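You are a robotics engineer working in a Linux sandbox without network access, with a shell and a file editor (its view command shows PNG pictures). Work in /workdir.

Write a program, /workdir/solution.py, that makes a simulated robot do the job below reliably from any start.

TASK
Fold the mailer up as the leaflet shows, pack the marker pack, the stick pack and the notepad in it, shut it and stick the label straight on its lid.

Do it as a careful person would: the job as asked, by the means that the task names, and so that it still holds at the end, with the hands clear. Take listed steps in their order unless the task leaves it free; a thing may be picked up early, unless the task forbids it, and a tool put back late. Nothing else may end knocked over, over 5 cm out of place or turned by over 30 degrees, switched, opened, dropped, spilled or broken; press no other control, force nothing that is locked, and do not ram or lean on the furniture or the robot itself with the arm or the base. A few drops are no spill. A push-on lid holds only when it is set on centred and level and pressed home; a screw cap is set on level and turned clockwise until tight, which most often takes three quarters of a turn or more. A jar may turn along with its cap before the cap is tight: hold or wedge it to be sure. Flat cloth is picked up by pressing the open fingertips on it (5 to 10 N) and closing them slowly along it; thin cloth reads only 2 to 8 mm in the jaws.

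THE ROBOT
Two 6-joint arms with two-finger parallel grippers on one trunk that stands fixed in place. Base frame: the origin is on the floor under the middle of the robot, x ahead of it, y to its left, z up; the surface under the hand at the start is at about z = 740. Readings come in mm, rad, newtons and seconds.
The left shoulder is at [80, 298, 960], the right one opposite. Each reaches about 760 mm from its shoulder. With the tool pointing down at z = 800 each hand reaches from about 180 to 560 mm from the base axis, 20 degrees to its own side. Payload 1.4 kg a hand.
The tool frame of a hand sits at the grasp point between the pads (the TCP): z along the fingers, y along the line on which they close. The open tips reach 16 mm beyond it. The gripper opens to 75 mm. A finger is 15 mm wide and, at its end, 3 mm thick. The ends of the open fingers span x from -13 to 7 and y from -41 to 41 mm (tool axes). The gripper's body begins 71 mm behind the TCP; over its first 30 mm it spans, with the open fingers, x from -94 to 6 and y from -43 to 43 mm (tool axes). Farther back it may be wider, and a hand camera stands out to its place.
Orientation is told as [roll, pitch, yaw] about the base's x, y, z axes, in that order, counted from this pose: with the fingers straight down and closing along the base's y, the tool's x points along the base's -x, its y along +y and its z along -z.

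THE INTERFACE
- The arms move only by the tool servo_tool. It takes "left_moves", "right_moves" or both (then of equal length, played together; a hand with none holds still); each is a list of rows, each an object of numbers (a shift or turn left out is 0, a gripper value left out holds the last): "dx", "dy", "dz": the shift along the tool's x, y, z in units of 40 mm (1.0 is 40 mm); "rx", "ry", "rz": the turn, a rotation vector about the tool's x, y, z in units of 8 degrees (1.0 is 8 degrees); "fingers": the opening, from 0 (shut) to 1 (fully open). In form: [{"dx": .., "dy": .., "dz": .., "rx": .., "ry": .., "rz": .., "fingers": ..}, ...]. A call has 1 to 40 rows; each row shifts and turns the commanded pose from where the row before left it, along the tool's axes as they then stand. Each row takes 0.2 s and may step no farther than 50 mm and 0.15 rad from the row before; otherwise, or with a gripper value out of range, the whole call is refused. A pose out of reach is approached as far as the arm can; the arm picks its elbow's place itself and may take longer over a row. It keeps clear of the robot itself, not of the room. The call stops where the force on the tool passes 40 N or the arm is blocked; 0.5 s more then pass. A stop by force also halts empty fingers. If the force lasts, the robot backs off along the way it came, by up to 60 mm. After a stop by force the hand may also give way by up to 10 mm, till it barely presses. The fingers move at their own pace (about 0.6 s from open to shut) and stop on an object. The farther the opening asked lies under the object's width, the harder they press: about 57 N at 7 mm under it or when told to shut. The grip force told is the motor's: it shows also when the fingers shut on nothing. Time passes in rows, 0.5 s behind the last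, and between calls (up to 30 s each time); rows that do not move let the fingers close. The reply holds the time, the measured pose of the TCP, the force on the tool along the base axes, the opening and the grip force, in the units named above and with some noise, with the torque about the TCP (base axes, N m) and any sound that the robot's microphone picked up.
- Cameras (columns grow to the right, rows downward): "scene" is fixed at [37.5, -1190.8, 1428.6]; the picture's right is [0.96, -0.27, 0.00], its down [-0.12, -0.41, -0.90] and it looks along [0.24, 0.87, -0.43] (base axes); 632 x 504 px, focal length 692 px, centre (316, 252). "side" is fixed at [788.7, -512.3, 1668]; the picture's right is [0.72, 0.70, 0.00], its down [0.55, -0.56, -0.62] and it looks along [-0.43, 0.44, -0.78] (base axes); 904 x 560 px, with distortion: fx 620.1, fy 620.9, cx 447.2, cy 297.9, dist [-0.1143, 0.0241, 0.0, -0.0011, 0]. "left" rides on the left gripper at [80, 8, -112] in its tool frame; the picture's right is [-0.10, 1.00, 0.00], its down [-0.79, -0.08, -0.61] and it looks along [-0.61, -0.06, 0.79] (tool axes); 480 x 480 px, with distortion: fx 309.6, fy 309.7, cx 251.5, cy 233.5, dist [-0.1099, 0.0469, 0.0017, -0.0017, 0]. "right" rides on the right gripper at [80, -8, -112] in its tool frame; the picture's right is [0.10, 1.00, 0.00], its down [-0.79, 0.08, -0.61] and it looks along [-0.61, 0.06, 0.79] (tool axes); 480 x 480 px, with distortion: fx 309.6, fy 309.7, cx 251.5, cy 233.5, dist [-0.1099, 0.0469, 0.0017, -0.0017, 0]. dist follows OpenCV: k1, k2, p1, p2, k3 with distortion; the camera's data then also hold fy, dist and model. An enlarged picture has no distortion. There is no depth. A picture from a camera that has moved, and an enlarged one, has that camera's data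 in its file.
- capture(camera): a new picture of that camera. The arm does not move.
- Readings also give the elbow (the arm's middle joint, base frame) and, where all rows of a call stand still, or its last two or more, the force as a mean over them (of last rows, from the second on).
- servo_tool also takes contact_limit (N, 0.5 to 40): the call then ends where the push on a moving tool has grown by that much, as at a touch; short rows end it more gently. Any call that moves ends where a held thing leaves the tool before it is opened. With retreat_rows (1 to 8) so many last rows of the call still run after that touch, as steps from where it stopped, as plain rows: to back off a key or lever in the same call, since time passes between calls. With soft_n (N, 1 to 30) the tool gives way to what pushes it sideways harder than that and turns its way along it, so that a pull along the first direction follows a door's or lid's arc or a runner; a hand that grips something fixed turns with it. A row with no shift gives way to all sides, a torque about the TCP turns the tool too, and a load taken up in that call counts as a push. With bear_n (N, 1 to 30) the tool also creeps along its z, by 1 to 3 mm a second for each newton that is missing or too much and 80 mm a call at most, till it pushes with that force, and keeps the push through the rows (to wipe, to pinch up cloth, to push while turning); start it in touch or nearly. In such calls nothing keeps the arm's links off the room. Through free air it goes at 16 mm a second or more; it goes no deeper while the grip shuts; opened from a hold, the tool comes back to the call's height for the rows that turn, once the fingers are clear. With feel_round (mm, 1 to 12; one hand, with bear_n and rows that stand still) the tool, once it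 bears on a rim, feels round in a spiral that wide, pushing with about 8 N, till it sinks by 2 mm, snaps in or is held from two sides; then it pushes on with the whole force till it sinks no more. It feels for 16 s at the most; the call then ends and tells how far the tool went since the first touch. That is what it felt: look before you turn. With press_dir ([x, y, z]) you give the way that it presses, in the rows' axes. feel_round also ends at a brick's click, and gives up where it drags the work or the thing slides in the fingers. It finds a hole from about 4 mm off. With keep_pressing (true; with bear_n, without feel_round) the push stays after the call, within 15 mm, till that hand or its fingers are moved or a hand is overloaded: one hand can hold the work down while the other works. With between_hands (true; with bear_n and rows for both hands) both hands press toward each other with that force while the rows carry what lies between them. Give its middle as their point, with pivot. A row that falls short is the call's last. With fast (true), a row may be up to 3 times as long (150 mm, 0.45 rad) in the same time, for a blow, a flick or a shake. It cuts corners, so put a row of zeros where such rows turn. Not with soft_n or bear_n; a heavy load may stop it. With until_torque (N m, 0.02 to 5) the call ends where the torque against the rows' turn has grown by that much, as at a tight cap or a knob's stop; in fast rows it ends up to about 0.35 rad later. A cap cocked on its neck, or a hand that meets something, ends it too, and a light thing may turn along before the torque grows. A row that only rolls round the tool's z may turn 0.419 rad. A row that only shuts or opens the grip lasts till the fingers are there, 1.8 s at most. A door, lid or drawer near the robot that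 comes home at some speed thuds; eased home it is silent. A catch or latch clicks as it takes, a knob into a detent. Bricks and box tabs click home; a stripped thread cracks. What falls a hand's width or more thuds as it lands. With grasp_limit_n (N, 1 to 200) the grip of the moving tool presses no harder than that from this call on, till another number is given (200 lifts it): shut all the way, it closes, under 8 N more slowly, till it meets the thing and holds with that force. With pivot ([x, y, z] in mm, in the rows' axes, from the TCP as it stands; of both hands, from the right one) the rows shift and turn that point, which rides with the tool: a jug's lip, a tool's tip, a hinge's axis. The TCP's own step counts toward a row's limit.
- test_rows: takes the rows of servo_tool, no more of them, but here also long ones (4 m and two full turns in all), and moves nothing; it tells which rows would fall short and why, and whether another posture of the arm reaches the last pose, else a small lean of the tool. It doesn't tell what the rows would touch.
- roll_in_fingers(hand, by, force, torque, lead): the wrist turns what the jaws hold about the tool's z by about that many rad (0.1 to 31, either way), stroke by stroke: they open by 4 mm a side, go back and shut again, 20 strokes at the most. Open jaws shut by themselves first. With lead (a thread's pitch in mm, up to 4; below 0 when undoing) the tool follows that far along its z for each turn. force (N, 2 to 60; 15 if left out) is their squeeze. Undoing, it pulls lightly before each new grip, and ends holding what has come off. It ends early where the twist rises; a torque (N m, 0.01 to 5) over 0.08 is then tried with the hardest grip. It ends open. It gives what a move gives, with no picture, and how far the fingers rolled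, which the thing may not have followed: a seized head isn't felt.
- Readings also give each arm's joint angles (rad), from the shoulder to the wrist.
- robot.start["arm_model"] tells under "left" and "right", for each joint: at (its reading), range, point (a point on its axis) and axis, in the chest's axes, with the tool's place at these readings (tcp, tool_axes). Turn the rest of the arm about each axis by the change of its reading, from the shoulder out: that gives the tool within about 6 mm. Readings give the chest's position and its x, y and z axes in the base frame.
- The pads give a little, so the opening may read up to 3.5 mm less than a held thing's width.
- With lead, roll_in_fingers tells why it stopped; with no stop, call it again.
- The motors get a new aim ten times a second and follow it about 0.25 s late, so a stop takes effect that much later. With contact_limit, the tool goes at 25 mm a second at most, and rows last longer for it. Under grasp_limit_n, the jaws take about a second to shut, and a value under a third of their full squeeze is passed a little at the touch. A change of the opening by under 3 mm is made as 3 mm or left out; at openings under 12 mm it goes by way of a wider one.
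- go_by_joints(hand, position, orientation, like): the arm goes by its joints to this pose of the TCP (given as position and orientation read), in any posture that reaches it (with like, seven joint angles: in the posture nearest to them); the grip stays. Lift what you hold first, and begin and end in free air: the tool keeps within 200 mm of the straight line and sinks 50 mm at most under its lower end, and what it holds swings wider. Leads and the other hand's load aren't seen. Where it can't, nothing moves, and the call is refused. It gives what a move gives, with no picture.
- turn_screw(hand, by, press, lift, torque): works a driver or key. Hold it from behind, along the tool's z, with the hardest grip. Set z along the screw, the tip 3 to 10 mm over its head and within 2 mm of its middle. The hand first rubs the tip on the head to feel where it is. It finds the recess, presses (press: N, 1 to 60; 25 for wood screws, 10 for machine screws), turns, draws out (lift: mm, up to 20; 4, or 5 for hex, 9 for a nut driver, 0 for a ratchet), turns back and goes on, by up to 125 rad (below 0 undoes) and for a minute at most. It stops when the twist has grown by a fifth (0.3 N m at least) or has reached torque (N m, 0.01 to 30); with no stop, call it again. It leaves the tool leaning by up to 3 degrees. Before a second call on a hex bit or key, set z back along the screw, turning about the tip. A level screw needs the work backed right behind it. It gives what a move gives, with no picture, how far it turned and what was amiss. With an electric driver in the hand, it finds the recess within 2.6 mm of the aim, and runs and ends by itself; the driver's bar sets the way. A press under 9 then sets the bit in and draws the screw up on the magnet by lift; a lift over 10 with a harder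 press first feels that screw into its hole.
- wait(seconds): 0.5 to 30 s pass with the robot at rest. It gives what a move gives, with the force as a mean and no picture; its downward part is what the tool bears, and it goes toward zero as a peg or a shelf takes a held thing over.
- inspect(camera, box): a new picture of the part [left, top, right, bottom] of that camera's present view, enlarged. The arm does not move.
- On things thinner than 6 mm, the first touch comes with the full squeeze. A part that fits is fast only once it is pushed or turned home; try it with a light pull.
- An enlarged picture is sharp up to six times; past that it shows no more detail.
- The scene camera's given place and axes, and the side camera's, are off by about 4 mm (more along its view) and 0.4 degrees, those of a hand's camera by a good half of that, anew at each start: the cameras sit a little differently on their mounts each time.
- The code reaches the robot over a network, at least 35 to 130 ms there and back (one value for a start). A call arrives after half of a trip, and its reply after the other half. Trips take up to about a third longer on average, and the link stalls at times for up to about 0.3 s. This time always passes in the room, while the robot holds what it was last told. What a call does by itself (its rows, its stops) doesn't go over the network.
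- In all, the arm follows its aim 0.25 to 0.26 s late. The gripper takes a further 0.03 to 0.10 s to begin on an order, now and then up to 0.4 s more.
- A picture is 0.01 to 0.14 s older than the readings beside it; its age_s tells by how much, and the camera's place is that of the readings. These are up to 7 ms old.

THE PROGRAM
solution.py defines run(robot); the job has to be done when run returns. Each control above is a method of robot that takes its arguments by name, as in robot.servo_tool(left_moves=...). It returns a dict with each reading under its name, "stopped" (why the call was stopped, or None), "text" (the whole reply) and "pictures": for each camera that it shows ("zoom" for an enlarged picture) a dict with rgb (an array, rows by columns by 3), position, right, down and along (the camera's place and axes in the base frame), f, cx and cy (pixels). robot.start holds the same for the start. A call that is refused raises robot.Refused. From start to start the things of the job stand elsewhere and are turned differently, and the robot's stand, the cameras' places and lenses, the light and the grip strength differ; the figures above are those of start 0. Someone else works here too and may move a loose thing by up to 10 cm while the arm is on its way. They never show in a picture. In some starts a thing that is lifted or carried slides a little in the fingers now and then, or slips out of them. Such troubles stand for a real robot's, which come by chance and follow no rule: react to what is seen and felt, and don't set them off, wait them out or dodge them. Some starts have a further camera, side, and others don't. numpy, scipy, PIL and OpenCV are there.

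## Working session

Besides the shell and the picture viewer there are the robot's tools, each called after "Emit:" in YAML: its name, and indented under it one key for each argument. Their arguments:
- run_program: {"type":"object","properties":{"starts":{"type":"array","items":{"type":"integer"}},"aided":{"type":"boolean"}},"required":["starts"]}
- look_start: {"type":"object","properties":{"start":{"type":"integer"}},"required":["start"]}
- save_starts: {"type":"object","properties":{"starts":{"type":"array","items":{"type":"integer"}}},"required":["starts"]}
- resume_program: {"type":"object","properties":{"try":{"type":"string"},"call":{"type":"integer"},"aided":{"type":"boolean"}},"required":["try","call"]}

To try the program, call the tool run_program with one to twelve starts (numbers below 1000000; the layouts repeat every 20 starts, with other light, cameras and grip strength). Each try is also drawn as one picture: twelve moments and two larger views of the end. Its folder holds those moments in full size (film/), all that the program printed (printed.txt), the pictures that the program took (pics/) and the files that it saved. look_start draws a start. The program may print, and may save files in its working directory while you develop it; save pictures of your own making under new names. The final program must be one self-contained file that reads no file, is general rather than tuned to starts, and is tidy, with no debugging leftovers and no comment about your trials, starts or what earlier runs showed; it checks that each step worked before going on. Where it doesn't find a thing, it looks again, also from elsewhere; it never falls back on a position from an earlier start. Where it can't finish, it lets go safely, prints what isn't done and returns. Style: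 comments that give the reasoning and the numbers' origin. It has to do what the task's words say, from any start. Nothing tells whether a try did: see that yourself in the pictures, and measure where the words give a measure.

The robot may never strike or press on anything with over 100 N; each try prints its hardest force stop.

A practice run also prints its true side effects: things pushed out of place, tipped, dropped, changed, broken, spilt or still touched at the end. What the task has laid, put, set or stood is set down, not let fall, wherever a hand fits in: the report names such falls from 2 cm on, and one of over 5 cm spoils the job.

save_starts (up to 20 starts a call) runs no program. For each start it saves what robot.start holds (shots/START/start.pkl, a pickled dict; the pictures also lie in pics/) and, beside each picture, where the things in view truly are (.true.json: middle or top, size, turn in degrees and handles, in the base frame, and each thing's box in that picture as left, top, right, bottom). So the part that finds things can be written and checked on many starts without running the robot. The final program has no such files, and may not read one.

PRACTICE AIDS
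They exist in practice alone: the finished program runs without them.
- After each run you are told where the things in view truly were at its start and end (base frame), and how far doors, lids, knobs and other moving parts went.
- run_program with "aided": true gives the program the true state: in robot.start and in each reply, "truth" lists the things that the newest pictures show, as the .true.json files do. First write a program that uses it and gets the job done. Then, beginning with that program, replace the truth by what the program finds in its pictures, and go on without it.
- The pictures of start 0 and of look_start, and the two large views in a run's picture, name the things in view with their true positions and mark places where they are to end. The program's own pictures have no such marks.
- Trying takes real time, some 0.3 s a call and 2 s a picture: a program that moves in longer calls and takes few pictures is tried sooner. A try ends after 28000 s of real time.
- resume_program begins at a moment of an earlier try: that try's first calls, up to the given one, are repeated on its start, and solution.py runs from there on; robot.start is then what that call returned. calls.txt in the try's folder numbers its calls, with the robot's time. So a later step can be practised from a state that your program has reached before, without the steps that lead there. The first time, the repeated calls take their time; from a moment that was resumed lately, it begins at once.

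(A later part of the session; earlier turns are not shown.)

```bash
cd /workdir && cat src/a_geo.py src/b_motion.py
```

```text
import copy
import functools
import itertools
import re

import cv2
import numpy as np
from scipy import ndimage
from scipy.optimize import least_squares
from scipy.spatial.distance import cdist
from scipy.spatial.transform import Rotation

X, Y, Z = np.eye(3)
TABLE = 740.0                          # height of the table top
DOWN = np.diag([-1.0, 1.0, -1.0])      # tool axes at roll = pitch = yaw = 0
OTHER = {'left': 'right', 'right': 'left'}
POSE = ('x', 'y', 'yaw')


class Unfinished(Exception):
    """The job cannot go on; the text tells why."""


def vec(*values):
    return np.array(values, float)


def unit(v):
    return v / np.linalg.norm(v)


def cos(degrees):
    return np.cos(np.radians(degrees))


def sin(degrees):
    return np.sin(np.radians(degrees))


def turn(axis, degrees=None):
    """Rotation matrix about an axis, or of a rotation vector in rad."""
    axis = np.asarray(axis, float)
    return cv2.Rodrigues(axis if degrees is None else unit(axis) * np.radians(degrees))[0]


def turn_vector(rotation):
    return Rotation.from_matrix(rotation).as_rotvec()


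def wrap(degrees):
    return (degrees + 180) % 360 - 180


def climb(worth, start, steps, halvings):
    """Goes from the start to ever better values, by steps along one axis that are halved at each top."""
    best, steps = (worth(start), start), np.diag(np.array(steps, float))
    for _ in range(halvings + 1):
        for _ in range(12):
            top = max(((worth(best[1] + step), best[1] + step) for step in (*steps, *-steps)), key=lambda own: own[0])
            if top[0] <= best[0]:
                break
            best = top
        steps /= 2
    return best[1]


# ---------------------------------------------------------------- the mailer

CARD = 3.0      # thickness; the creases turn about the middle of the card


def _both_halves(half):
    return half + [(-x, y) for x, y in half[::-1]]


def _panels():
    """The flat blank as measured in pictures from above: name -> (parent, point on the crease,
    crease axis, outline). The origin is the middle of the base, y points to the lid, and a
    positive angle lifts a panel off the table. A trailing + or - tells the side in x."""
    panels = {
        'base': (None, None, None, _both_halves([(103.4, -64.5), (103.4, 64)])),
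        'front': ('base', (0, -64.5), -X, _both_halves([(100.5, -64.5), (100.5, -128.8)])),
        'back': ('base', (0, 64), X, _both_halves([(100.5, 64), (100.5, 129)])),
        'lid': ('back', (0, 129), X, _both_halves([(92.5, 129), (92.5, 253.8)])),
        'flap': ('lid', (0, 253.8), X, _both_halves(
            [(87.7, 253.8), (87.7, 293), (84.3, 302.6), (77.4, 309.8), (68, 313.2)]))}
    ear = [(100.5, 67.2), (157, 67.2), (160.5, 71), (160.5, 111.5), (135, 125.2), (100.5, 127.5)]
    sides = {
        'front ear': ('front', ear[0][0], [(x, -y) for x, y in ear]),
        'back ear': ('back', ear[0][0], ear),
        'outer': ('base', 103.4, [(103.4, -65.6), (169, -65.6), (169, 65.6), (103.4, 65.6)]),
        'top': ('outer', 169, [(169, -62), (175.6, -62), (175.6, 62), (169, 62)]),
        'inner': ('top', 175.6, [(175.6, -62), (238.7, -59.5), (238.7, 59.5), (175.6, 62)]),
        'wing': ('lid', 92.5, [(92.5, 131), (103, 133.6), (117.2, 141.8), (131, 156.8),
                               (140.5, 170.7), (148.4, 185), (148.3, 228), (92.5, 247.5)])}
    for sign, mark in ((1, '+'), (-1, '-')):
        for name, (parent, crease, outline) in sides.items():
            panels[name + mark] = (parent + mark if parent in sides else parent, (sign * crease, 0),
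                                   -sign * Y, [(sign * x, y) for x, y in outline])
    return panels


PANELS = _panels()
BLANK = [panel[3] for panel in PANELS.values()]


def named(part, side):
    return part + ('+' if side > 0 else '-')


class Mailer:
    """Where the mailer stands and how far each crease is folded, in degrees."""

    worked = ()         # panels that the fingers are meant to touch

    def __init__(self, x, y, yaw, folds=None):
        self.x, self.y, self.yaw = x, y, yaw
        self.folds = dict.fromkeys(PANELS, 0.0) | (folds or {})

    def but(self, folds):
        return Mailer(self.x, self.y, self.yaw, self.folds | folds)

    def without(self, *panels):
        box = self.but({})
        box.worked = panels
        return box

    @property
    def axes(self):
        return turn(Z, self.yaw)

    def at(self, x, y, z=0.0):
        """A point of the mailer's frame (z from the table up) in the base frame."""
        return vec(self.x, self.y, TABLE) + self.axes @ vec(x, y, z)

    def local(self, points):
        return (points - self.at(0, 0)) @ self.axes

    def frames(self):
        """For each panel (R, t): R @ (x, y, 0) + t is where its flat point (x, y) now is."""
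        frames = {'base': (self.axes, self.at(0, 0, CARD / 2))}
        for name, (parent, point, axis, _) in PANELS.items():
            if parent:
                (rot, shift), own, point = frames[parent], turn(axis, self.folds[name]), vec(*point, 0)
                frames[name] = rot @ own, shift + rot @ (point - own @ point)
        return frames

    def moved(self, changes):
        """The mailer after these changes of x, y, yaw and folds."""
        x, y, yaw = (getattr(self, name) + changes.get(name, 0) for name in POSE)
        return Mailer(x, y, yaw, {name: angle + changes.get(name, 0) for name, angle in self.folds.items()})

    def hulls(self):
        return [np.array(PANELS[name][3]) @ rot[:, :2].T + shift for name, (rot, shift) in self.frames().items()]

    def slabs(self):
        return [(*frame, tuple(PANELS[name][3]), CARD) for name, frame in self.frames().items()]


class Block:
    """A box-shaped thing; its first size lies along the heading yaw, and its foot `lift` mm above
    the table."""

    def __init__(self, x, y, yaw, size, lift=0.0):
        self.x, self.y, self.yaw, self.size, self.lift = x, y, yaw, vec(*size), lift

    axes, at, local = Mailer.axes, Mailer.at, Mailer.local

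    def moved(self, changes):
        return Block(*(getattr(self, name) + changes.get(name, 0) for name in POSE), self.size, self.lift)

    @property
    def outline(self):
        return vec((1, -1), (1, 1), (-1, 1), (-1, -1)) * self.size[:2] / 2

    def hulls(self):
        return [np.array([self.at(*corner, self.lift + z) for corner in self.outline for z in (0, self.size[2])])]

    def flat_gap(self, points):
        """The distance of points from the block, as seen from above."""
        return np.linalg.norm(np.maximum(abs(self.local(points)[..., :2]) - self.size[:2] / 2, 0), axis=-1)

    def gap(self, spheres):
        beyond = np.abs(self.local(spheres[:, :3]) - (self.lift + self.size[2] / 2) * Z) - self.size / 2
        return (np.linalg.norm(np.maximum(beyond, 0), axis=1) - spheres[:, 3]).min()


# ------------------------------------------------------------------ the arms

MOVING = [0, 1, 3, 4, 5, 6]      # of the seven joints that are read, the third is fixed
# How hard each joint holds its aim (N m/rad), from how far it gives under a known push.
STIFFNESS = vec(300, 330, 300, 15, 13, 7)
# How far friction keeps each joint behind its aim, from the readings after free moves.
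FRICTION = np.radians([0.1, 0.28, 0.25, 1.1, 0.9, 0.95])


def _beads(a, b, radius_a, radius_b):
    """Spheres (x, y, z, radius) that fill a tapered rod."""
    a, b = vec(*a, radius_a), vec(*b, radius_b)
    count = int(np.linalg.norm(b[:3] - a[:3]) / max(6, 0.7 * min(radius_a, radius_b))) + 1
    return a + np.arange(count + 1)[:, None] / count * (b - a)


def placed(spheres, position, rot):
    return np.column_stack([spheres[:, :3] @ rot.T + position, spheres[:, 3]])


@functools.cache
def gripper_spheres(gap):
    """The gripper in its tool frame: the body and two triangular blades."""
    parts = [_beads((-82, y, -86), (-6, y, -86), 15, 15) for y in (-30, 0, 30)]
    for s in (-1, 1):
        y = s * gap / 2
        parts += [_beads((tip, y + 2 * s, 13), (root, y + 13 * s, -68), 3, 13)
                  for tip, root in ((3, -5), (-3, -42), (-4, -80))]
    return np.vstack(parts)


class Chain:
    """Kinematics of one arm, from the model that the robot gives at the start."""

    def __init__(self, start, side):
        model, chest = start['arm_model'][side], vec(*start['chest position'])
        camera = (92, 8 if side == 'left' else -8, -123)
        self.behind = np.vstack([_beads((-14, 0, -135), camera, 8, 8), [[*camera, 20]],     # camera and roll motor
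                                 _beads((-44, 0, -120), (-44, 0, -166), 32, 32)])
        self.zero = vec(*model['at'])[MOVING]
        self.limits = np.array(model['range'])[MOVING]
        self.points = np.array(model['point'])[MOVING] + chest
        self.axes = np.array([unit(vec(*model['axis'][i])) for i in MOVING])
        self.tcp = vec(*model['tcp']) + chest
        self.tool = Rotation.from_matrix(np.array(model['tool_axes']).T).as_matrix()
        self.ahead, _, points, axes = self.links(self.solve(vec(350, self.points[0, 1], 860), DOWN, self.zero)[0])
        self.levers = np.cross(axes, self.ahead - points)

    def off_by(self, error):
        """The arm as it truly is: six offsets of the joints, then a shift and a turn of the whole.
        Straight ahead of the shoulder the place of the tool reads right, whatever the offsets."""
        true, rot = copy.copy(self), turn(error[9:])
        shift = self.ahead + error[6:9] - error[:6] @ self.levers
        true.points, true.tcp = ((points - self.ahead) @ rot.T + shift for points in (self.points, self.tcp))
        true.zero, true.axes, true.tool = self.zero - error[:6], self.axes @ rot.T, rot @ self.tool
        return true

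    def links(self, q):
        rot, shift, points, axes = np.eye(3), np.zeros(3), [], []
        for point, axis, angle in zip(self.points, self.axes, q - self.zero):
            points.append(rot @ point + shift)
            axes.append(rot @ axis)
            own = turn(axis * angle)
            rot, shift = rot @ own, shift + rot @ (point - own @ point)
        return rot @ self.tcp + shift, rot @ self.tool, np.array(points), np.array(axes)

    def pose(self, q):
        return self.links(q)[:2]

    def solve(self, position, rotation, q):
        """Joint angles near q for a pose, and the miss in mm (a radian counts as 200 mm)."""
        for _ in range(60):
            p, rot, points, axes = self.links(q)
            error = np.r_[position - p, 200 * cv2.Rodrigues(rotation @ rot.T)[0].ravel()]
            if np.abs(error).max() < 0.02:
                break
            jac = np.r_[np.cross(axes, p - points).T, 200 * axes.T]
            step = np.linalg.solve(jac.T @ jac + 25 * np.eye(6), jac.T @ error)
            q = np.clip(q + step * min(1, 0.4 / np.abs(step).max()), *self.limits.T)
        return q, np.linalg.norm(error)

    def give(self, q, point, force):
        """How far the joints give when the tool pushes with this force at this point."""
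        _, _, points, axes = self.links(q)
        return np.cross(axes, point - points) @ force / 1000 / STIFFNESS

    def folded_up(self, q):
        """Whether the hand's camera would meet the upper arm."""
        p, rot, points, _ = self.links(q)
        return sphere_gap(placed(self.behind, p, rot), _beads(points[1], points[2], 45, 38)) < 0

    def spheres(self, q, gap, load):
        """The whole arm as spheres: load, gripper, roll motor, wrist motor and bracket, forearm, elbow."""
        p, rot, points, axes = self.links(q)
        hand = placed(np.vstack([load, gripper_spheres(5 * int(np.ceil(max(gap, 0) / 5))), self.behind]), p, rot)
        wrist = p + rot @ vec(-44, 0, -166)
        outward = unit(points[4] - wrist)
        # The forearm is cranked: it starts 60 mm beside the elbow and is 245 mm long.
        crank = points[3] + turn(axes[2], 13.8) @ unit(points[2] - points[3]) * 245
        return np.vstack([hand, _beads(wrist, wrist + 55 * outward, 35, 42), _beads(wrist + 35 * outward, points[3], 36, 45),
                          _beads(points[3], (points[3] + crank) / 2, 38, 42), _beads((points[3] + crank) / 2, crank, 42, 70),
                          _beads(points[2], (points[1] + points[2]) / 2, 68, 38)])


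def sphere_gap(a, b):
    return (cdist(a[:, :3], b[:, :3]) - a[:, None, 3] - b[None, :, 3]).min()


def arms_gap(a, b):
    """The gap between two arms, each given as (true spheres, spheres as read). The robot stops a
    move that would bring the latter within some 15 mm of each other."""
    return min(sphere_gap(a[0], b[0]), sphere_gap(a[1], b[1]) - 15)


def outline_distance(points, outline):
    """Distance of 2-D points from a convex outline; 0 inside it."""
    a = np.array(outline, float)
    edge = np.roll(a, -1, 0) - a
    rel = points[:, None] - a
    along = np.clip((rel * edge).sum(2) / (edge * edge).sum(1), 0, 1)
    side = edge[:, 0] * rel[..., 1] - edge[:, 1] * rel[..., 0]
    outside = (side > 0).any(1) & (side < 0).any(1)
    return np.linalg.norm(rel - along[..., None] * edge, axis=2).min(1) * outside


def panel_gaps(spheres, mailer):
    gaps = {}
    for name, (rot, shift) in mailer.frames().items():
        if name in mailer.worked:
            continue
        local = (spheres[:, :3] - shift) @ rot
        gaps[name] = (np.hypot(outline_distance(local[:, :2], PANELS[name][3]), local[:, 2])
                      - spheres[:, 3] - CARD / 2).min()
    return gaps


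class Aim:
    """A place for one hand: the tool has the axes `rot`, its fingers are `gap` mm apart, and the
    end of one finger (`finger` = -1 or 1 along the tool's y; 0 is midway between the two) is at
    `at`. The hand pushes with the force `push`, at a point that lies `lever` from that end.
    `box` is the mailer as it will then stand, where the hand has changed it on the way."""

    def __init__(self, at, rot, gap=0.0, finger=0, push=(0, 0, 0), lever=(0, 0, 0), box=None):
        self.at, self.rot, self.gap, self.finger, self.box = np.array(at, float), rot, gap, finger, box
        self.push, self.lever = np.array(push, float), np.array(lever, float)

    def but(self, by=(0, 0, 0), **changes):
        new = Aim(**(vars(self) | changes))
        new.at = new.at + by
        return new

    @property
    def tcp(self):
        return self.at - self.rot @ vec(0, self.finger * max(self.gap, 0) / 2, 16)

    def seen_from(self, finger):
        return self.but(self.rot[:, 1] * (finger - self.finger) * max(self.gap, 0) / 2, finger=finger)

    def toward(self, goal, share):
        own = self.seen_from(goal.finger)
        mix = lambda a, b: a + share * (b - a)
        rot = own.rot @ turn(share * turn_vector(own.rot.T @ goal.rot))
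        return Aim(mix(own.at, goal.at), rot, mix(own.gap, goal.gap), goal.finger, mix(own.push, goal.push),
                   mix(own.lever, goal.lever))


class Arm:
    """One arm: what it was last told, what it reads, and how its readings are off."""

    def __init__(self, start, side):
        self.side, self.chain = side, Chain(start, side)
        self.error, self.true = np.zeros(12), self.chain
        self.load = np.zeros((0, 4))        # spheres of what the jaws carry, in the tool's frame
        self.read(start)
        self.rest()

    def read(self, reply):
        get = lambda name: reply[f'{self.side}_{name}']
        self.reading = vec(*get('position')), Rotation.from_euler('xyz', get('orientation')).as_matrix() @ DOWN
        self.q = self.chain.solve(*self.reading, vec(*get('joint angles'))[MOVING])[0]
        self.force, self.gap = vec(*get('force')), get('opening')

    def rest(self, gap=None):
        """At the start, and after a stop, the command lies where the tool is."""
        self.told, self.aim = self.reading, self.aim_at(self.q, self.gap if gap is None else gap)
        self.wanted, self.drag, self.unsure = self.q, np.zeros(6), False

    def fall_short(self):
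        """Where the robot ends a call short of its aims, the command is left at a pose that can only
        be guessed from the readings."""
        self.wanted, self.aim, self.unsure = self.q, self.aim_at(self.q, self.aim.gap).but(push=self.aim.push, lever=self.aim.lever), True
        self.told = self.command(self.aim)

    def correct(self):
        """Takes up the errors found so far."""
        self.true = self.chain.off_by(self.error)
        self.aim = self.aim_at(self.wanted, self.aim.gap).but(push=self.aim.push, lever=self.aim.lever)

    def aim_at(self, q, gap):
        position, rot = self.true.pose(q)
        return Aim(position + 16 * rot[:, 2], rot, gap)

    def here(self, finger=0):
        return self.aim_at(self.q, self.gap).seen_from(finger)

    def joints_for(self, aim, near=None):
        """Joint angles for an aim and their miss: near the given ones if that reaches it, else
        from a half-bent arm that points at the aim."""
        found = [] if near is None else [self.true.solve(aim.tcp, aim.rot, near)]
        if not found or found[0][1] > 1:
            way = aim.at - self.true.points[0]
            q = np.r_[np.arctan2(way[1], way[0]) * self.true.axes[0, 2], np.radians([35, 100, 45, 90, 0])]
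            found.append(self.true.solve(aim.tcp, aim.rot, q))
        return min(found, key=lambda result: round(result[1] / 3))

    def bulks(self, aims):
        """For each aim what the arm fills, as (true spheres, spheres as read and as told); None
        where the aim is out of reach."""
        q, (low, high) = None, self.chain.limits.T
        for aim in aims:
            q, miss = self.joints_for(aim, q)
            asked = q + self.true.give(q, aim.at + aim.lever, aim.push)
            within = miss < 1 and (asked > low + 0.04).all() and (asked < high - 0.04).all() and not self.chain.folded_up(q)
            yield self.bulk(q, aim.gap, *[asked][:int(aim.push.any())]) if within else None

    def bulk(self, q, gap, *asked):
        return (self.true.spheres(q, gap, self.load),
                np.vstack([self.chain.spheres(own, gap, self.load[:0]) for own in (q, *asked)]))

    def sweep(self, aims=()):
        """All that the arm fills at these aims, or else where it now is."""
        bulks = [bulk for bulk in self.bulks(aims) if bulk] or [self.bulk(self.q, self.gap)]
        return tuple(np.vstack(part) for part in zip(*bulks))

    def reaches(self, aims):
        return all(self.bulks(aims))

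    def between(self, start, goal):
        """Aims up to a goal, at most 30 mm apart. The tool turns as it does when the joints turn
        evenly, so it never passes the end of the wrist's range."""
        q0, q1 = self.joints_for(start)[0], self.joints_for(goal)[0]
        count = int(max(np.abs(q1 - q0).max() / 0.13, np.linalg.norm(goal.tcp - start.tcp) / 30)) + 1
        aims = []
        for share in np.arange(1, count) / count:
            rot = self.true.pose(q0 + share * (q1 - q0))[1]
            aims.append(Aim(start.tcp + share * (goal.tcp - start.tcp) + 16 * rot[:, 2], rot,
                            start.gap + share * (goal.gap - start.gap)))
        return aims + [goal]

    def command(self, aim):
        """The pose to ask for. It lies beyond the aim by what the soft joints give under the push
        and by what friction holds each one back in the way that it is turning."""
        q, _ = self.joints_for(aim, self.wanted)
        self.drag, self.wanted = np.clip(self.drag + 2 * (q - self.wanted), -FRICTION, FRICTION), q
        asked = q + self.drag + self.true.give(q, aim.at + aim.lever, aim.push)
        return self.chain.pose(np.clip(asked, *self.chain.limits.T))


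def _rows_needed(a, b, step, degrees):
    return max(1, int(np.ceil(max(np.linalg.norm(b[0] - a[0]) / step,
                                  np.degrees(np.linalg.norm(turn_vector(a[1].T @ b[1]))) / degrees) - 1e-6)))


class Rig:
    """The robot, moved by aims in the true base frame."""

    def __init__(self, robot):
        self.robot = robot
        self.arms = {side: Arm(robot.start, side) for side in OTHER}
        self.reply, self.clicks = robot.start, 0

    def take(self, reply):
        self.reply = reply
        self.clicks += reply['text'].count('click')
        for arm in self.arms.values():
            arm.read(reply)
        return reply

    def move(self, paths, step=40, degrees=7.5, carrying=False, **options):
        """Leads each hand through its list of aims; lists for both hands are played together.
        step and degrees are the most that an aim advances in a row of 0.2 s."""
        paths = {side: [path] if isinstance(path, Aim) else list(path) for side, path in paths.items()}
        arms = {side: self.arms[side] for side in paths}
        rows, heading_for = {side: [] for side in paths}, []
        for index in range(max(map(len, paths.values()))):
            goals = {side: path[min(index, len(path) - 1)] for side, path in paths.items()}
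            count = max(_rows_needed((arms[side].aim.tcp, arms[side].aim.rot), (goal.tcp, goal.rot), step, degrees)
                        for side, goal in goals.items())
            for share in np.arange(1, count + 1) / count:
                ends = {}
                for side, arm in arms.items():
                    aim = arm.aim.toward(goals[side], share)
                    ends[side] = arm.command(aim), aim.gap
                # A change of push moves the command as well: keep that within a row's limits.
                parts = max(_rows_needed(arms[side].told, pose, max(min(45, 1.3 * step), 10), 8.2)
                            for side, (pose, _) in ends.items())
                for side, (pose, gap) in ends.items():
                    rows[side] += self._rows(arms[side].told, pose, parts, gap)
                    arms[side].told = pose
                heading_for += [index] * parts
            for side, arm in arms.items():
                arm.aim = goals[side]
        for first in range(0, len(next(iter(rows.values()))), 40):
            self.take(self.robot.servo_tool(**{f'{side}_moves': own[first:first + 40]
                                               for side, own in rows.items()}, **options))
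            stop = self.reply['stopped']
            if stop:
                row = re.search(r'row (\d+)', self.reply['text'])
                self.after_stop(paths)
                if carrying or 'left the tool' not in stop or not row:
                    return False
                # Card that glides out of the jaws is no mishap.
                index = heading_for[first + int(row[1]) - 1]
                return self.move({side: path[min(index, len(path) - 1):] for side, path in paths.items()},
                                 step, degrees, **options)
            if 'out of reach' in self.reply['text']:
                self.wait(0.5)
                for arm in arms.values():
                    arm.fall_short()
                return False
        return True

    def after_stop(self, moved):
        """A stop sets the commands of both hands to where they are: an idle one bears down again."""
        idle = {side: arm.aim for side, arm in self.arms.items() if side not in moved and arm.aim.push.any()}
        for arm in self.arms.values():
            arm.rest(arm.aim.gap)
        if idle:
            self.move(idle, step=15)

    def pin(self, side):
        """Gives a hand in free air an absolute command, the pose that it is at."""
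        arm = self.arms[side]
        (position, rot), joints = arm.reading, self.reply[f'{side}_joint angles']
        try:
            self.take(self.robot.go_by_joints(hand=side, position=position.tolist(), like=list(joints),
                                              orientation=Rotation.from_matrix(rot @ DOWN).as_euler('xyz').tolist()))
        except self.robot.Refused:
            return
        arm.rest(arm.aim.gap)
        arm.told = position, rot

    @staticmethod
    def _rows(start, end, count, gap):
        spin = turn_vector(start[1].T @ end[1]) / count
        rows = []
        for i in range(count):
            shift = (start[1] @ turn(spin * i)).T @ (end[0] - start[0]) / count
            values = [*shift / 40, *np.degrees(spin) / 8, np.clip(gap / 75, 0, 1)]
            rows.append(dict(zip(('dx', 'dy', 'dz', 'rx', 'ry', 'rz', 'fingers'), map(float, values))))
        return rows

    def go(self, side, *aims, **options):
        return self.move({side: aims}, **options)

    def wait(self, seconds):
        if self.take(self.robot.wait(seconds=seconds))['stopped']:
            self.after_stop(())

    def touch(self, side, aim, depth=14, force=6):
        """Lowers the fingers in 2 mm steps from the aim till they bear on something. Returns the
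        aim at that height, or None. The force reading holds up to 5 N of joint friction."""
        arm = self.arms[side]
        for down in range(0, depth + 1, 2):
            self.go(side, aim.but(-down * Z), step=15)
            if arm.force[2] > force:
                return aim.but(at=vec(*aim.at[:2], arm.here(aim.finger).at[2] + 0.08 * arm.force[2]))
        return None
```

```bash
cd /workdir && cat src/c_room.py src/e_paths.py
```

```text
# ------------------------------------------------------- finding room to move

CHEST = (130, 370, 870, 930)      # the plate that carries the arms: front, half width, bottom, top; the robot keeps 30 mm off it
CELL = 5.0                        # mm a cell of the map of the table
MAP = np.stack(np.meshgrid(np.arange(0, 1000, CELL), np.arange(-800, 800, CELL), TABLE, indexing='ij'), -1)[:, :, 0]


def tool_axes(closing, pointing):
    z = unit(pointing)
    y = unit(closing - z * (closing @ z))
    return np.column_stack([np.cross(y, z), y, z])


def leaning(toward, degrees):
    """A direction that points down and leans by so many degrees toward a level one."""
    return sin(degrees) * toward - cos(degrees) * Z


def on_map(values, points):
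    cells = np.rint((points[..., :2] - MAP[0, 0, :2]) / CELL).astype(int)
    return values[np.clip(cells[..., 0], 0, len(values) - 1), np.clip(cells[..., 1], 0, values.shape[1] - 1)]


class Room:
    """What stands on the table, and ways for an arm between it."""

    def __init__(self, rig):
        self.rig = rig
        self.box = None
        self.things = {}        # name -> Block
        self.clutter = np.full(MAP.shape[:2], 1000.0)     # how far each cell is from anything else
        self.holding = {}       # side -> the aim at which that hand holds the mailer
        self.tabs = {-1: 0, 1: 0}       # how many have clicked home on each side

    def gap(self, spheres, boxes):
        """The least distance of an arm from the table, the things and the mailer in each of these
        states. Clutter counts as 300 mm high."""
        gaps, low = [(spheres[:, 2] - spheres[:, 3]).min() - TABLE], spheres[spheres[:, 2] < TABLE + 330]
        if len(low):
            gaps += [min(panel_gaps(low, box).values()) for box in boxes if box]
            gaps += [thing.gap(low) for thing in self.things.values()]
            gaps.append((on_map(self.clutter, low) - low[:, 3]).min() + 10)
        return min(gaps)

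    def gaps(self, side, aims, boxes, other, touching):
        """The arm's least gap at each of these aims, the last mm of the fingers aside; -inf out of reach."""
        for aim, bulk in zip(aims, self.rig.arms[side].bulks(aims)):
            if bulk is None:
                yield -np.inf
                continue
            spheres, (x, y, z, r) = bulk[0], np.vstack(bulk).T
            chest = np.linalg.norm(np.maximum(0, [x - CHEST[0], abs(y) - CHEST[1], CHEST[2] - z, z - CHEST[3]]), axis=0) - r
            if touching:
                spheres = spheres[(spheres[:, :3] - aim.at) @ aim.rot[:, 2] < -touching]
            yield min(3 * (chest.min() - 30), self.gap(spheres, [aim.box] if aim.box and touching else boxes),
                      np.inf if other is None else arms_gap(bulk, other))

    def clearance(self, side, aims, boxes=(), other=None, touching=45, floor=-np.inf):
        """The least of those gaps. The count ends early once it is under the floor."""
        least = np.inf
        for gap in self.gaps(side, aims, boxes, other, touching):
            least = min(least, gap)
            if least <= floor:
                break
        return least

    def best(self, side, plans, boxes=(), other=None, enough=np.inf, **options):
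        """Of several lists of aims for one job, the first with enough room or else the one with the most."""
        best = plans[0], -np.inf
        for plan in plans:
            room = self.clearance(side, plan, boxes, other, floor=best[1], **options)
            if room > best[1]:
                best = plan, room
            if room >= enough:
                break
        return best

    def park(self, side, gap=None):
        """A place out to the hand's own side, above all that stands on the table."""
        return Aim((290, 330 if side == 'left' else -330, TABLE + 190), DOWN, self.rig.arms[side].aim.gap if gap is None else gap)

    def make_way(self, side, aims, margin):
        """Parks the other hand, unless it holds the mailer, if it is near these aims."""
        other = OTHER[side]
        if (other not in self.holding and np.linalg.norm(self.rig.arms[other].aim.at - self.park(other).at) > 10
                and arms_gap(self.rig.arms[side].sweep(aims), self.rig.arms[other].sweep()) < margin):
            self.travel(other, self.park(other), apart=0)

    def way(self, side, goal, margin):
        """Aims through free air to a goal: straight, over the top or by way of the hand's own side,
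        whichever comes first with that margin; else the best of these and some chance detours."""
        arm, chance = self.rig.arms[side], np.random.default_rng(0)
        start, park = arm.aim.but(push=0 * Z), self.park(side, goal.gap)
        up = lambda aim, height: aim.but(max(0, TABLE + height - aim.at[2]) * Z)
        front = lambda aim: aim.but(-60 * X + 30 * Z)
        near = lambda aim: aim.but(chance.normal(0, 45, 3) - chance.uniform(0, 90) * aim.rot[:, 2])
        ways = [[], [up(start, 90), up(goal, 90)], [up(start, 150), up(goal, 150)], [front(start), front(goal)],
                [park], [up(start, 130), park, up(goal, 130)], [front(start), park, front(goal)],
                [up(start, 270), up(goal, 270)], [park, up(goal, 270)], [up(start, 270), park]]
        ways += [[near(start), *[near(park)] * (i % 2), near(goal)] for i in range(40)]
        others, best = self.rig.arms[OTHER[side]].sweep(), (np.inf, None)
        ends = [(aim.at, max(gap, -60) - 2) for aim in (start, goal) for gap in self.gaps(side, [aim], [self.box], others, 0)]
        for way in ways:
            if best[1] is None or arm.reaches(way):
                path, lack = [aim for a, b in zip([start] + way, way + [goal]) for aim in arm.between(a, b)], 0
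                for aim, gap in zip(path, self.gaps(side, path, [self.box], others, 0)):
                    # Where an end is tight, the margin is due only as the hand gets away from there.
                    due = min(margin, *[own + max(0, np.linalg.norm(aim.at - at) - 30) / 4 for at, own in ends])
                    lack += np.clip(due - gap, 0, 100) ** 2
                    if lack >= best[0]:
                        break
                else:
                    best = lack, path
                if lack == 0:
                    break
        return best[1]

    def travel(self, side, goal, margin=14, apart=20, **options):
        """Takes a hand to a goal; if it is held up, once more with a wider margin. The other hand
        makes way if it is not this far apart."""
        arm = self.rig.arms[side]
        arm.correct()
        for more in (0, 20):
            if apart:
                self.make_way(side, arm.between(arm.aim, goal), apart + 2 * more)
            if arm.unsure or np.linalg.norm(arm.told[0] - arm.reading[0]) > 25:
                self.rig.pin(side)
            if self.rig.move({side: self.way(side, goal, margin + more)}, **options):
                return True
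        return False


# ------------------------------------------------- the ways of the fingertips

HAND = {-1: 'left', 1: 'right'}       # the hand on each side of the mailer's x
SIGN = {'left': -1, 'right': 1}
SETTING = 8                           # seconds that a crease takes to set while it is held


class Crease:
    """The crease of a panel where it now lies: `out` points along the unfolded panel and `up` is
    the side that it folds to. `along` picks a place on the crease, as on the flat blank."""

    def __init__(self, box, name, along):
        parent, point, axis, _ = PANELS[name]
        rot, shift = box.frames()[parent]
        self.origin = rot @ (vec(*point, 0) * (1 - abs(axis)) + along * abs(axis)) + shift
        self.axis, self.up = rot @ axis, rot[:, 2]
        self.out = np.cross(self.up, self.axis)

    def radial(self, angle):
        return cos(angle) * self.out + sin(angle) * self.up

    def at(self, angle, radius):
        return self.origin + radius * self.radial(angle)

    def force(self, angle, inward, onward=0.0):
        return onward * self.radial(angle + 90) - inward * self.radial(angle)

    def pad(self, lean, finger, pitch=0.0):
        """Tool axes that turn the pad of one finger toward the crease, the tip ahead. A pitch
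        along the crease, away from the robot, lengthens the reach."""
        pointing = cos(pitch) * leaning(-self.out, lean) + sin(pitch) * np.sign(self.axis[0]) * self.axis
        return tool_axes(finger * self.out, pointing)


def peel_path(crease, length, push, finger, top=28, gap=75):
    """No finger gets under the flat card, so a pad pushes against its edge and lifts it by friction."""
    rot = crease.pad(6 if gap > 60 else 10, finger)
    at = lambda angle, radius, *force: Aim(crease.at(angle, radius) - CARD / 2 * Z, rot, gap, finger, crease.force(angle, *force))
    return [at(0, length + 10, 0), at(0, length, min(push, 8), -6), at(0, length, push, -5), at(0, length, push),
            *[at(angle, length, push, push / 4) for angle in np.linspace(0, top, int(top / 14) + 1)[1:]]]


def fold_path(crease, length, start, end, finger, gap=75, pitch=0):
    """Wedges the pad under the raised edge, which rides 12 mm above the tip, and goes on with
    the tip on the panel's face."""
    aims = []
    for angle in [start, *range(int(start) + 12, end, 14), end]:
        rot = crease.pad(np.interp(angle, (60, 120), (24, 10)), finger, np.interp(angle, (30, 90), (0, pitch)))
        at = crease.at(angle, length) + 12 * rot[:, 2] if angle < 66 else crease.at(angle, length - 14)
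        at[2] = max(at[2], TABLE + 3)
        aims.append(Aim(at + CARD / 2 * crease.radial(angle - 90), rot, np.interp(angle, (90, 140), (gap, min(gap, 55))), finger,
                        crease.force(angle, np.interp(angle, (30, 65), (3, 0)), 2)))
    return [aims[0].but(15 * crease.out, push=0 * Z)] + aims


def lift_path(box, sign):
    """Wedges the pad under a side flap's peeled edge and pushes the flap upright. It curls on
    the way, so the tip draws in."""
    crease = Crease(box, named('outer', sign), 0)
    return [Aim(crease.at(angle, radius), crease.pad(lean, -sign), 75, -sign, crease.force(angle, push, push))
            for angle, radius, lean, push in ((0.5, 152, 26, 0), (0.5, 128, 26, 2), (10, 122, 26, 1.5), (25, 116, 26, 1),
                                              (45, 108, 22, 1), (65, 98, 15, 1), (82, 90, 8, 1))]


def twist_path(crease, radius, angles, slant, finger):
    """The jaws hold a panel at this radius and turn it. They point along the crease, downward,
    slanted toward the crease by so many degrees."""
    along = crease.axis * -np.sign(crease.axis[2] or 1)
    aims = []
    for angle in angles:
        rot = tool_axes(finger * crease.radial(angle + 90), cos(slant) * along - sin(slant) * crease.radial(angle))
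        aims.append(Aim(crease.at(angle, radius) + 16 * rot[:, 2], rot, -10))
    return aims


def raise_path(box, sign, start, end, last=37):
    """The jaws hold a standing back ear and turn it, and with it the back wall, about the
    wall's crease. The tool ends at the tilt `last`; past 40 degrees its camera would meet the
    front wall."""
    aims, (across, ahead, _) = [], box.axes.T
    for angle in np.linspace(start, end, int((end - start) / 8) + 2):
        tcp = Crease(box.but({'back': angle}), named('back ear', sign), 104).at(92, 42)
        rot = tool_axes(-across, leaning(ahead, last + angle - end))
        aims.append(Aim(tcp + 16 * rot[:, 2] + 12 * ahead * (angle > start), rot, -10, push=-3 * Z * (angle > start)))
    return aims


def roll_path(box, sign):
    """The fingertips raise a side flap's outer wall; any higher, they would only curl the flap. The
    outer finger keeps that wall up while the inner one turns the inner wall down over the ears. The
    tool ends tilted so far that the edge of its body, 87 mm behind the tips, can press on the roll."""
    across, ahead, _ = box.axes.T

    def aim(x, z, lean, pitch, gap, push=0.0):
        rot = turn(ahead, sign * lean) @ tool_axes(-across, leaning(ahead, pitch))
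        return Aim(box.at(sign * x, 34, z), rot, gap, sign, -push * sign * across)

    return [aim(235, 30, 45, 40, 8), aim(190, 30, 45, 40, 8, 1), aim(167, 47, 45, 42, 10, 1), aim(141, 68, 45, 46, 16, 1.5),
            aim(113, 82, 45, 50, 32, 2), aim(94, 91, 45, 50, 45, 2), aim(76, 95, 45, 50, 54, 2), aim(62, 84, 40, 50, 60, 2),
            aim(57, 66, 22, 50, 54, 1), aim(61, 50, 5, 50, 46), aim(70, 38, 0, 50, 36), aim(84, 31, 0, 50, 22), aim(94, 29, 0, 50, 13)]


def back_ear_path(box, sign, start=12, end=155):
    return fold_path(Crease(box, named('back ear', sign), 90), 60, start, end, -sign, pitch=22)


def tray_paths(box):
    """For each hand, the aims that take the most reach or room while the tray is folded."""
    paths = {}
    for sign, side in HAND.items():
        ear = Crease(box.but({'front': 88}), named('front ear', sign), -108)
        peels = peel_path(Crease(box, named('back ear', sign), 90), 60, 6, -sign), peel_path(Crease(box, named('top', sign), 0), 70, 9, -sign)
        paths[side] = [*roll_path(box, sign)[:5], lift_path(box, sign)[0], *back_ear_path(box, sign)[::3], peels[0][2], peels[1][0],
                       *twist_path(ear, 40, (20, 150), 0, sign), *raise_path(box, sign, 0, 32, 42)[::5]]
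    return paths


def wing_twist(box, sign, end=105, pitch=50):
    crease, start = Crease(box, named('wing', sign), 207), box.folds[named('wing', sign)]
    return twist_path(crease, 38, np.linspace(start, end, 9), pitch, sign)


def wing_squeeze(box, sign, gap=15, pitch=55):
    """From the side, the near finger ploughs a half-folded wing on past square. By then the far
    finger lies behind the lid, so that shutting the jaws folds the wing on."""
    crease = Crease(box, named('wing', sign), 198)
    rot = tool_axes(sign * crease.up, leaning(-crease.out, pitch))

    def aim(out, up, rise, opening, push=0.0):
        return Aim(crease.origin + out * crease.out + up * crease.up + rise * Z, rot, opening, sign, -push * crease.out)

    return [aim(62, 28, 0, 50), aim(36, 30, 0, 50), aim(22, 40, 0, 56, 2), aim(6, 44, 6, 58, 2), aim(-12, 42, 14, 58, 2),
            aim(-26, 36, 14, 48, 2), aim(-28, gap - CARD / 2, 14, gap, 2)]


def flap_paths(box):
    """The right jaws take the tuck flap and turn it level, which is as far as the wrist goes; then
    they fold it on by pushing the lid back, and draw the lid upright again. Folded to 120
    degrees the flap keeps the spring that holds the lid shut."""
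    plans = []
    for slant, x in ((28, 25), (15, 35), (40, 40)):
        def aim(lid, angle, tilt=None, gap=-10):
            then = box.but({'lid': lid, 'flap': angle})
            crease = Crease(then, 'flap', x)
            tilt = angle if tilt is None else tilt
            rot = tool_axes(crease.radial(tilt + 90), -sin(slant) * box.axes[:, 0] - cos(slant) * crease.radial(tilt))
            return Aim(crease.at(angle, 30), rot, gap, box=then.without('flap'))
        first = aim(box.folds['lid'], box.folds['flap'], max(box.folds['flap'], 22))
        plans.append([first.but(-45 * first.rot[:, 2], gap=46), first, aim(0, 40), aim(-5, 66), aim(-12, 92),
                      *[aim(lean, 84 - lean) for lean in (-24, -36, -20, -4, 14, 2)]])
    return plans


def shut_paths(box, gap=46):
    """The right jaws straddle the ridge between lid and flap: the far fingertip pushes the lid down
    while the near one keeps the flap turned in past the 103 degrees at which it clears the
    front wall. Once the flap is in, the near finger swings out and the far one goes on alone."""
    (across, ahead, _), plans = box.axes.T, []
    for slant, x in ((42, 20), (30, 20)):
        def axes(lean):
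            return turn(across, lean) @ tool_axes(-ahead, leaning(-across, slant))

        def aim(lid, lean, flap=112):
            crease = Crease(box.but({'lid': lid}), 'flap', x)
            near = crease.at(flap, (gap * cos(lid - lean) - CARD) / sin(flap)) + CARD / 2 * crease.radial(flap - 90)
            return Aim(near, axes(lean), gap, 1, -2.5 * sin(lid) * Z).seen_from(-1)

        ridge = Crease(box, 'flap', x).origin
        path = [Aim(ridge + 11 * ahead + rise * Z, axes(lean), gap, -1) for rise, lean in ((45, 16), (15, 12), (-3, 8))]
        path += [aim(*state) for state in ((17, 5), (31, 9), (45, 20), (58, 33), (66, 40), (72, 38))]
        path += [Aim(box.at(x, y, z), axes(lean), opening, -1, -5 * Z - 1.5 * ahead)
                 for y, z, lean, opening in ((-22, 87, 18, gap), (-26, 78, 8, 64), (-28, 68, 5, 68))]
        plans.append(path)
    return plans
```

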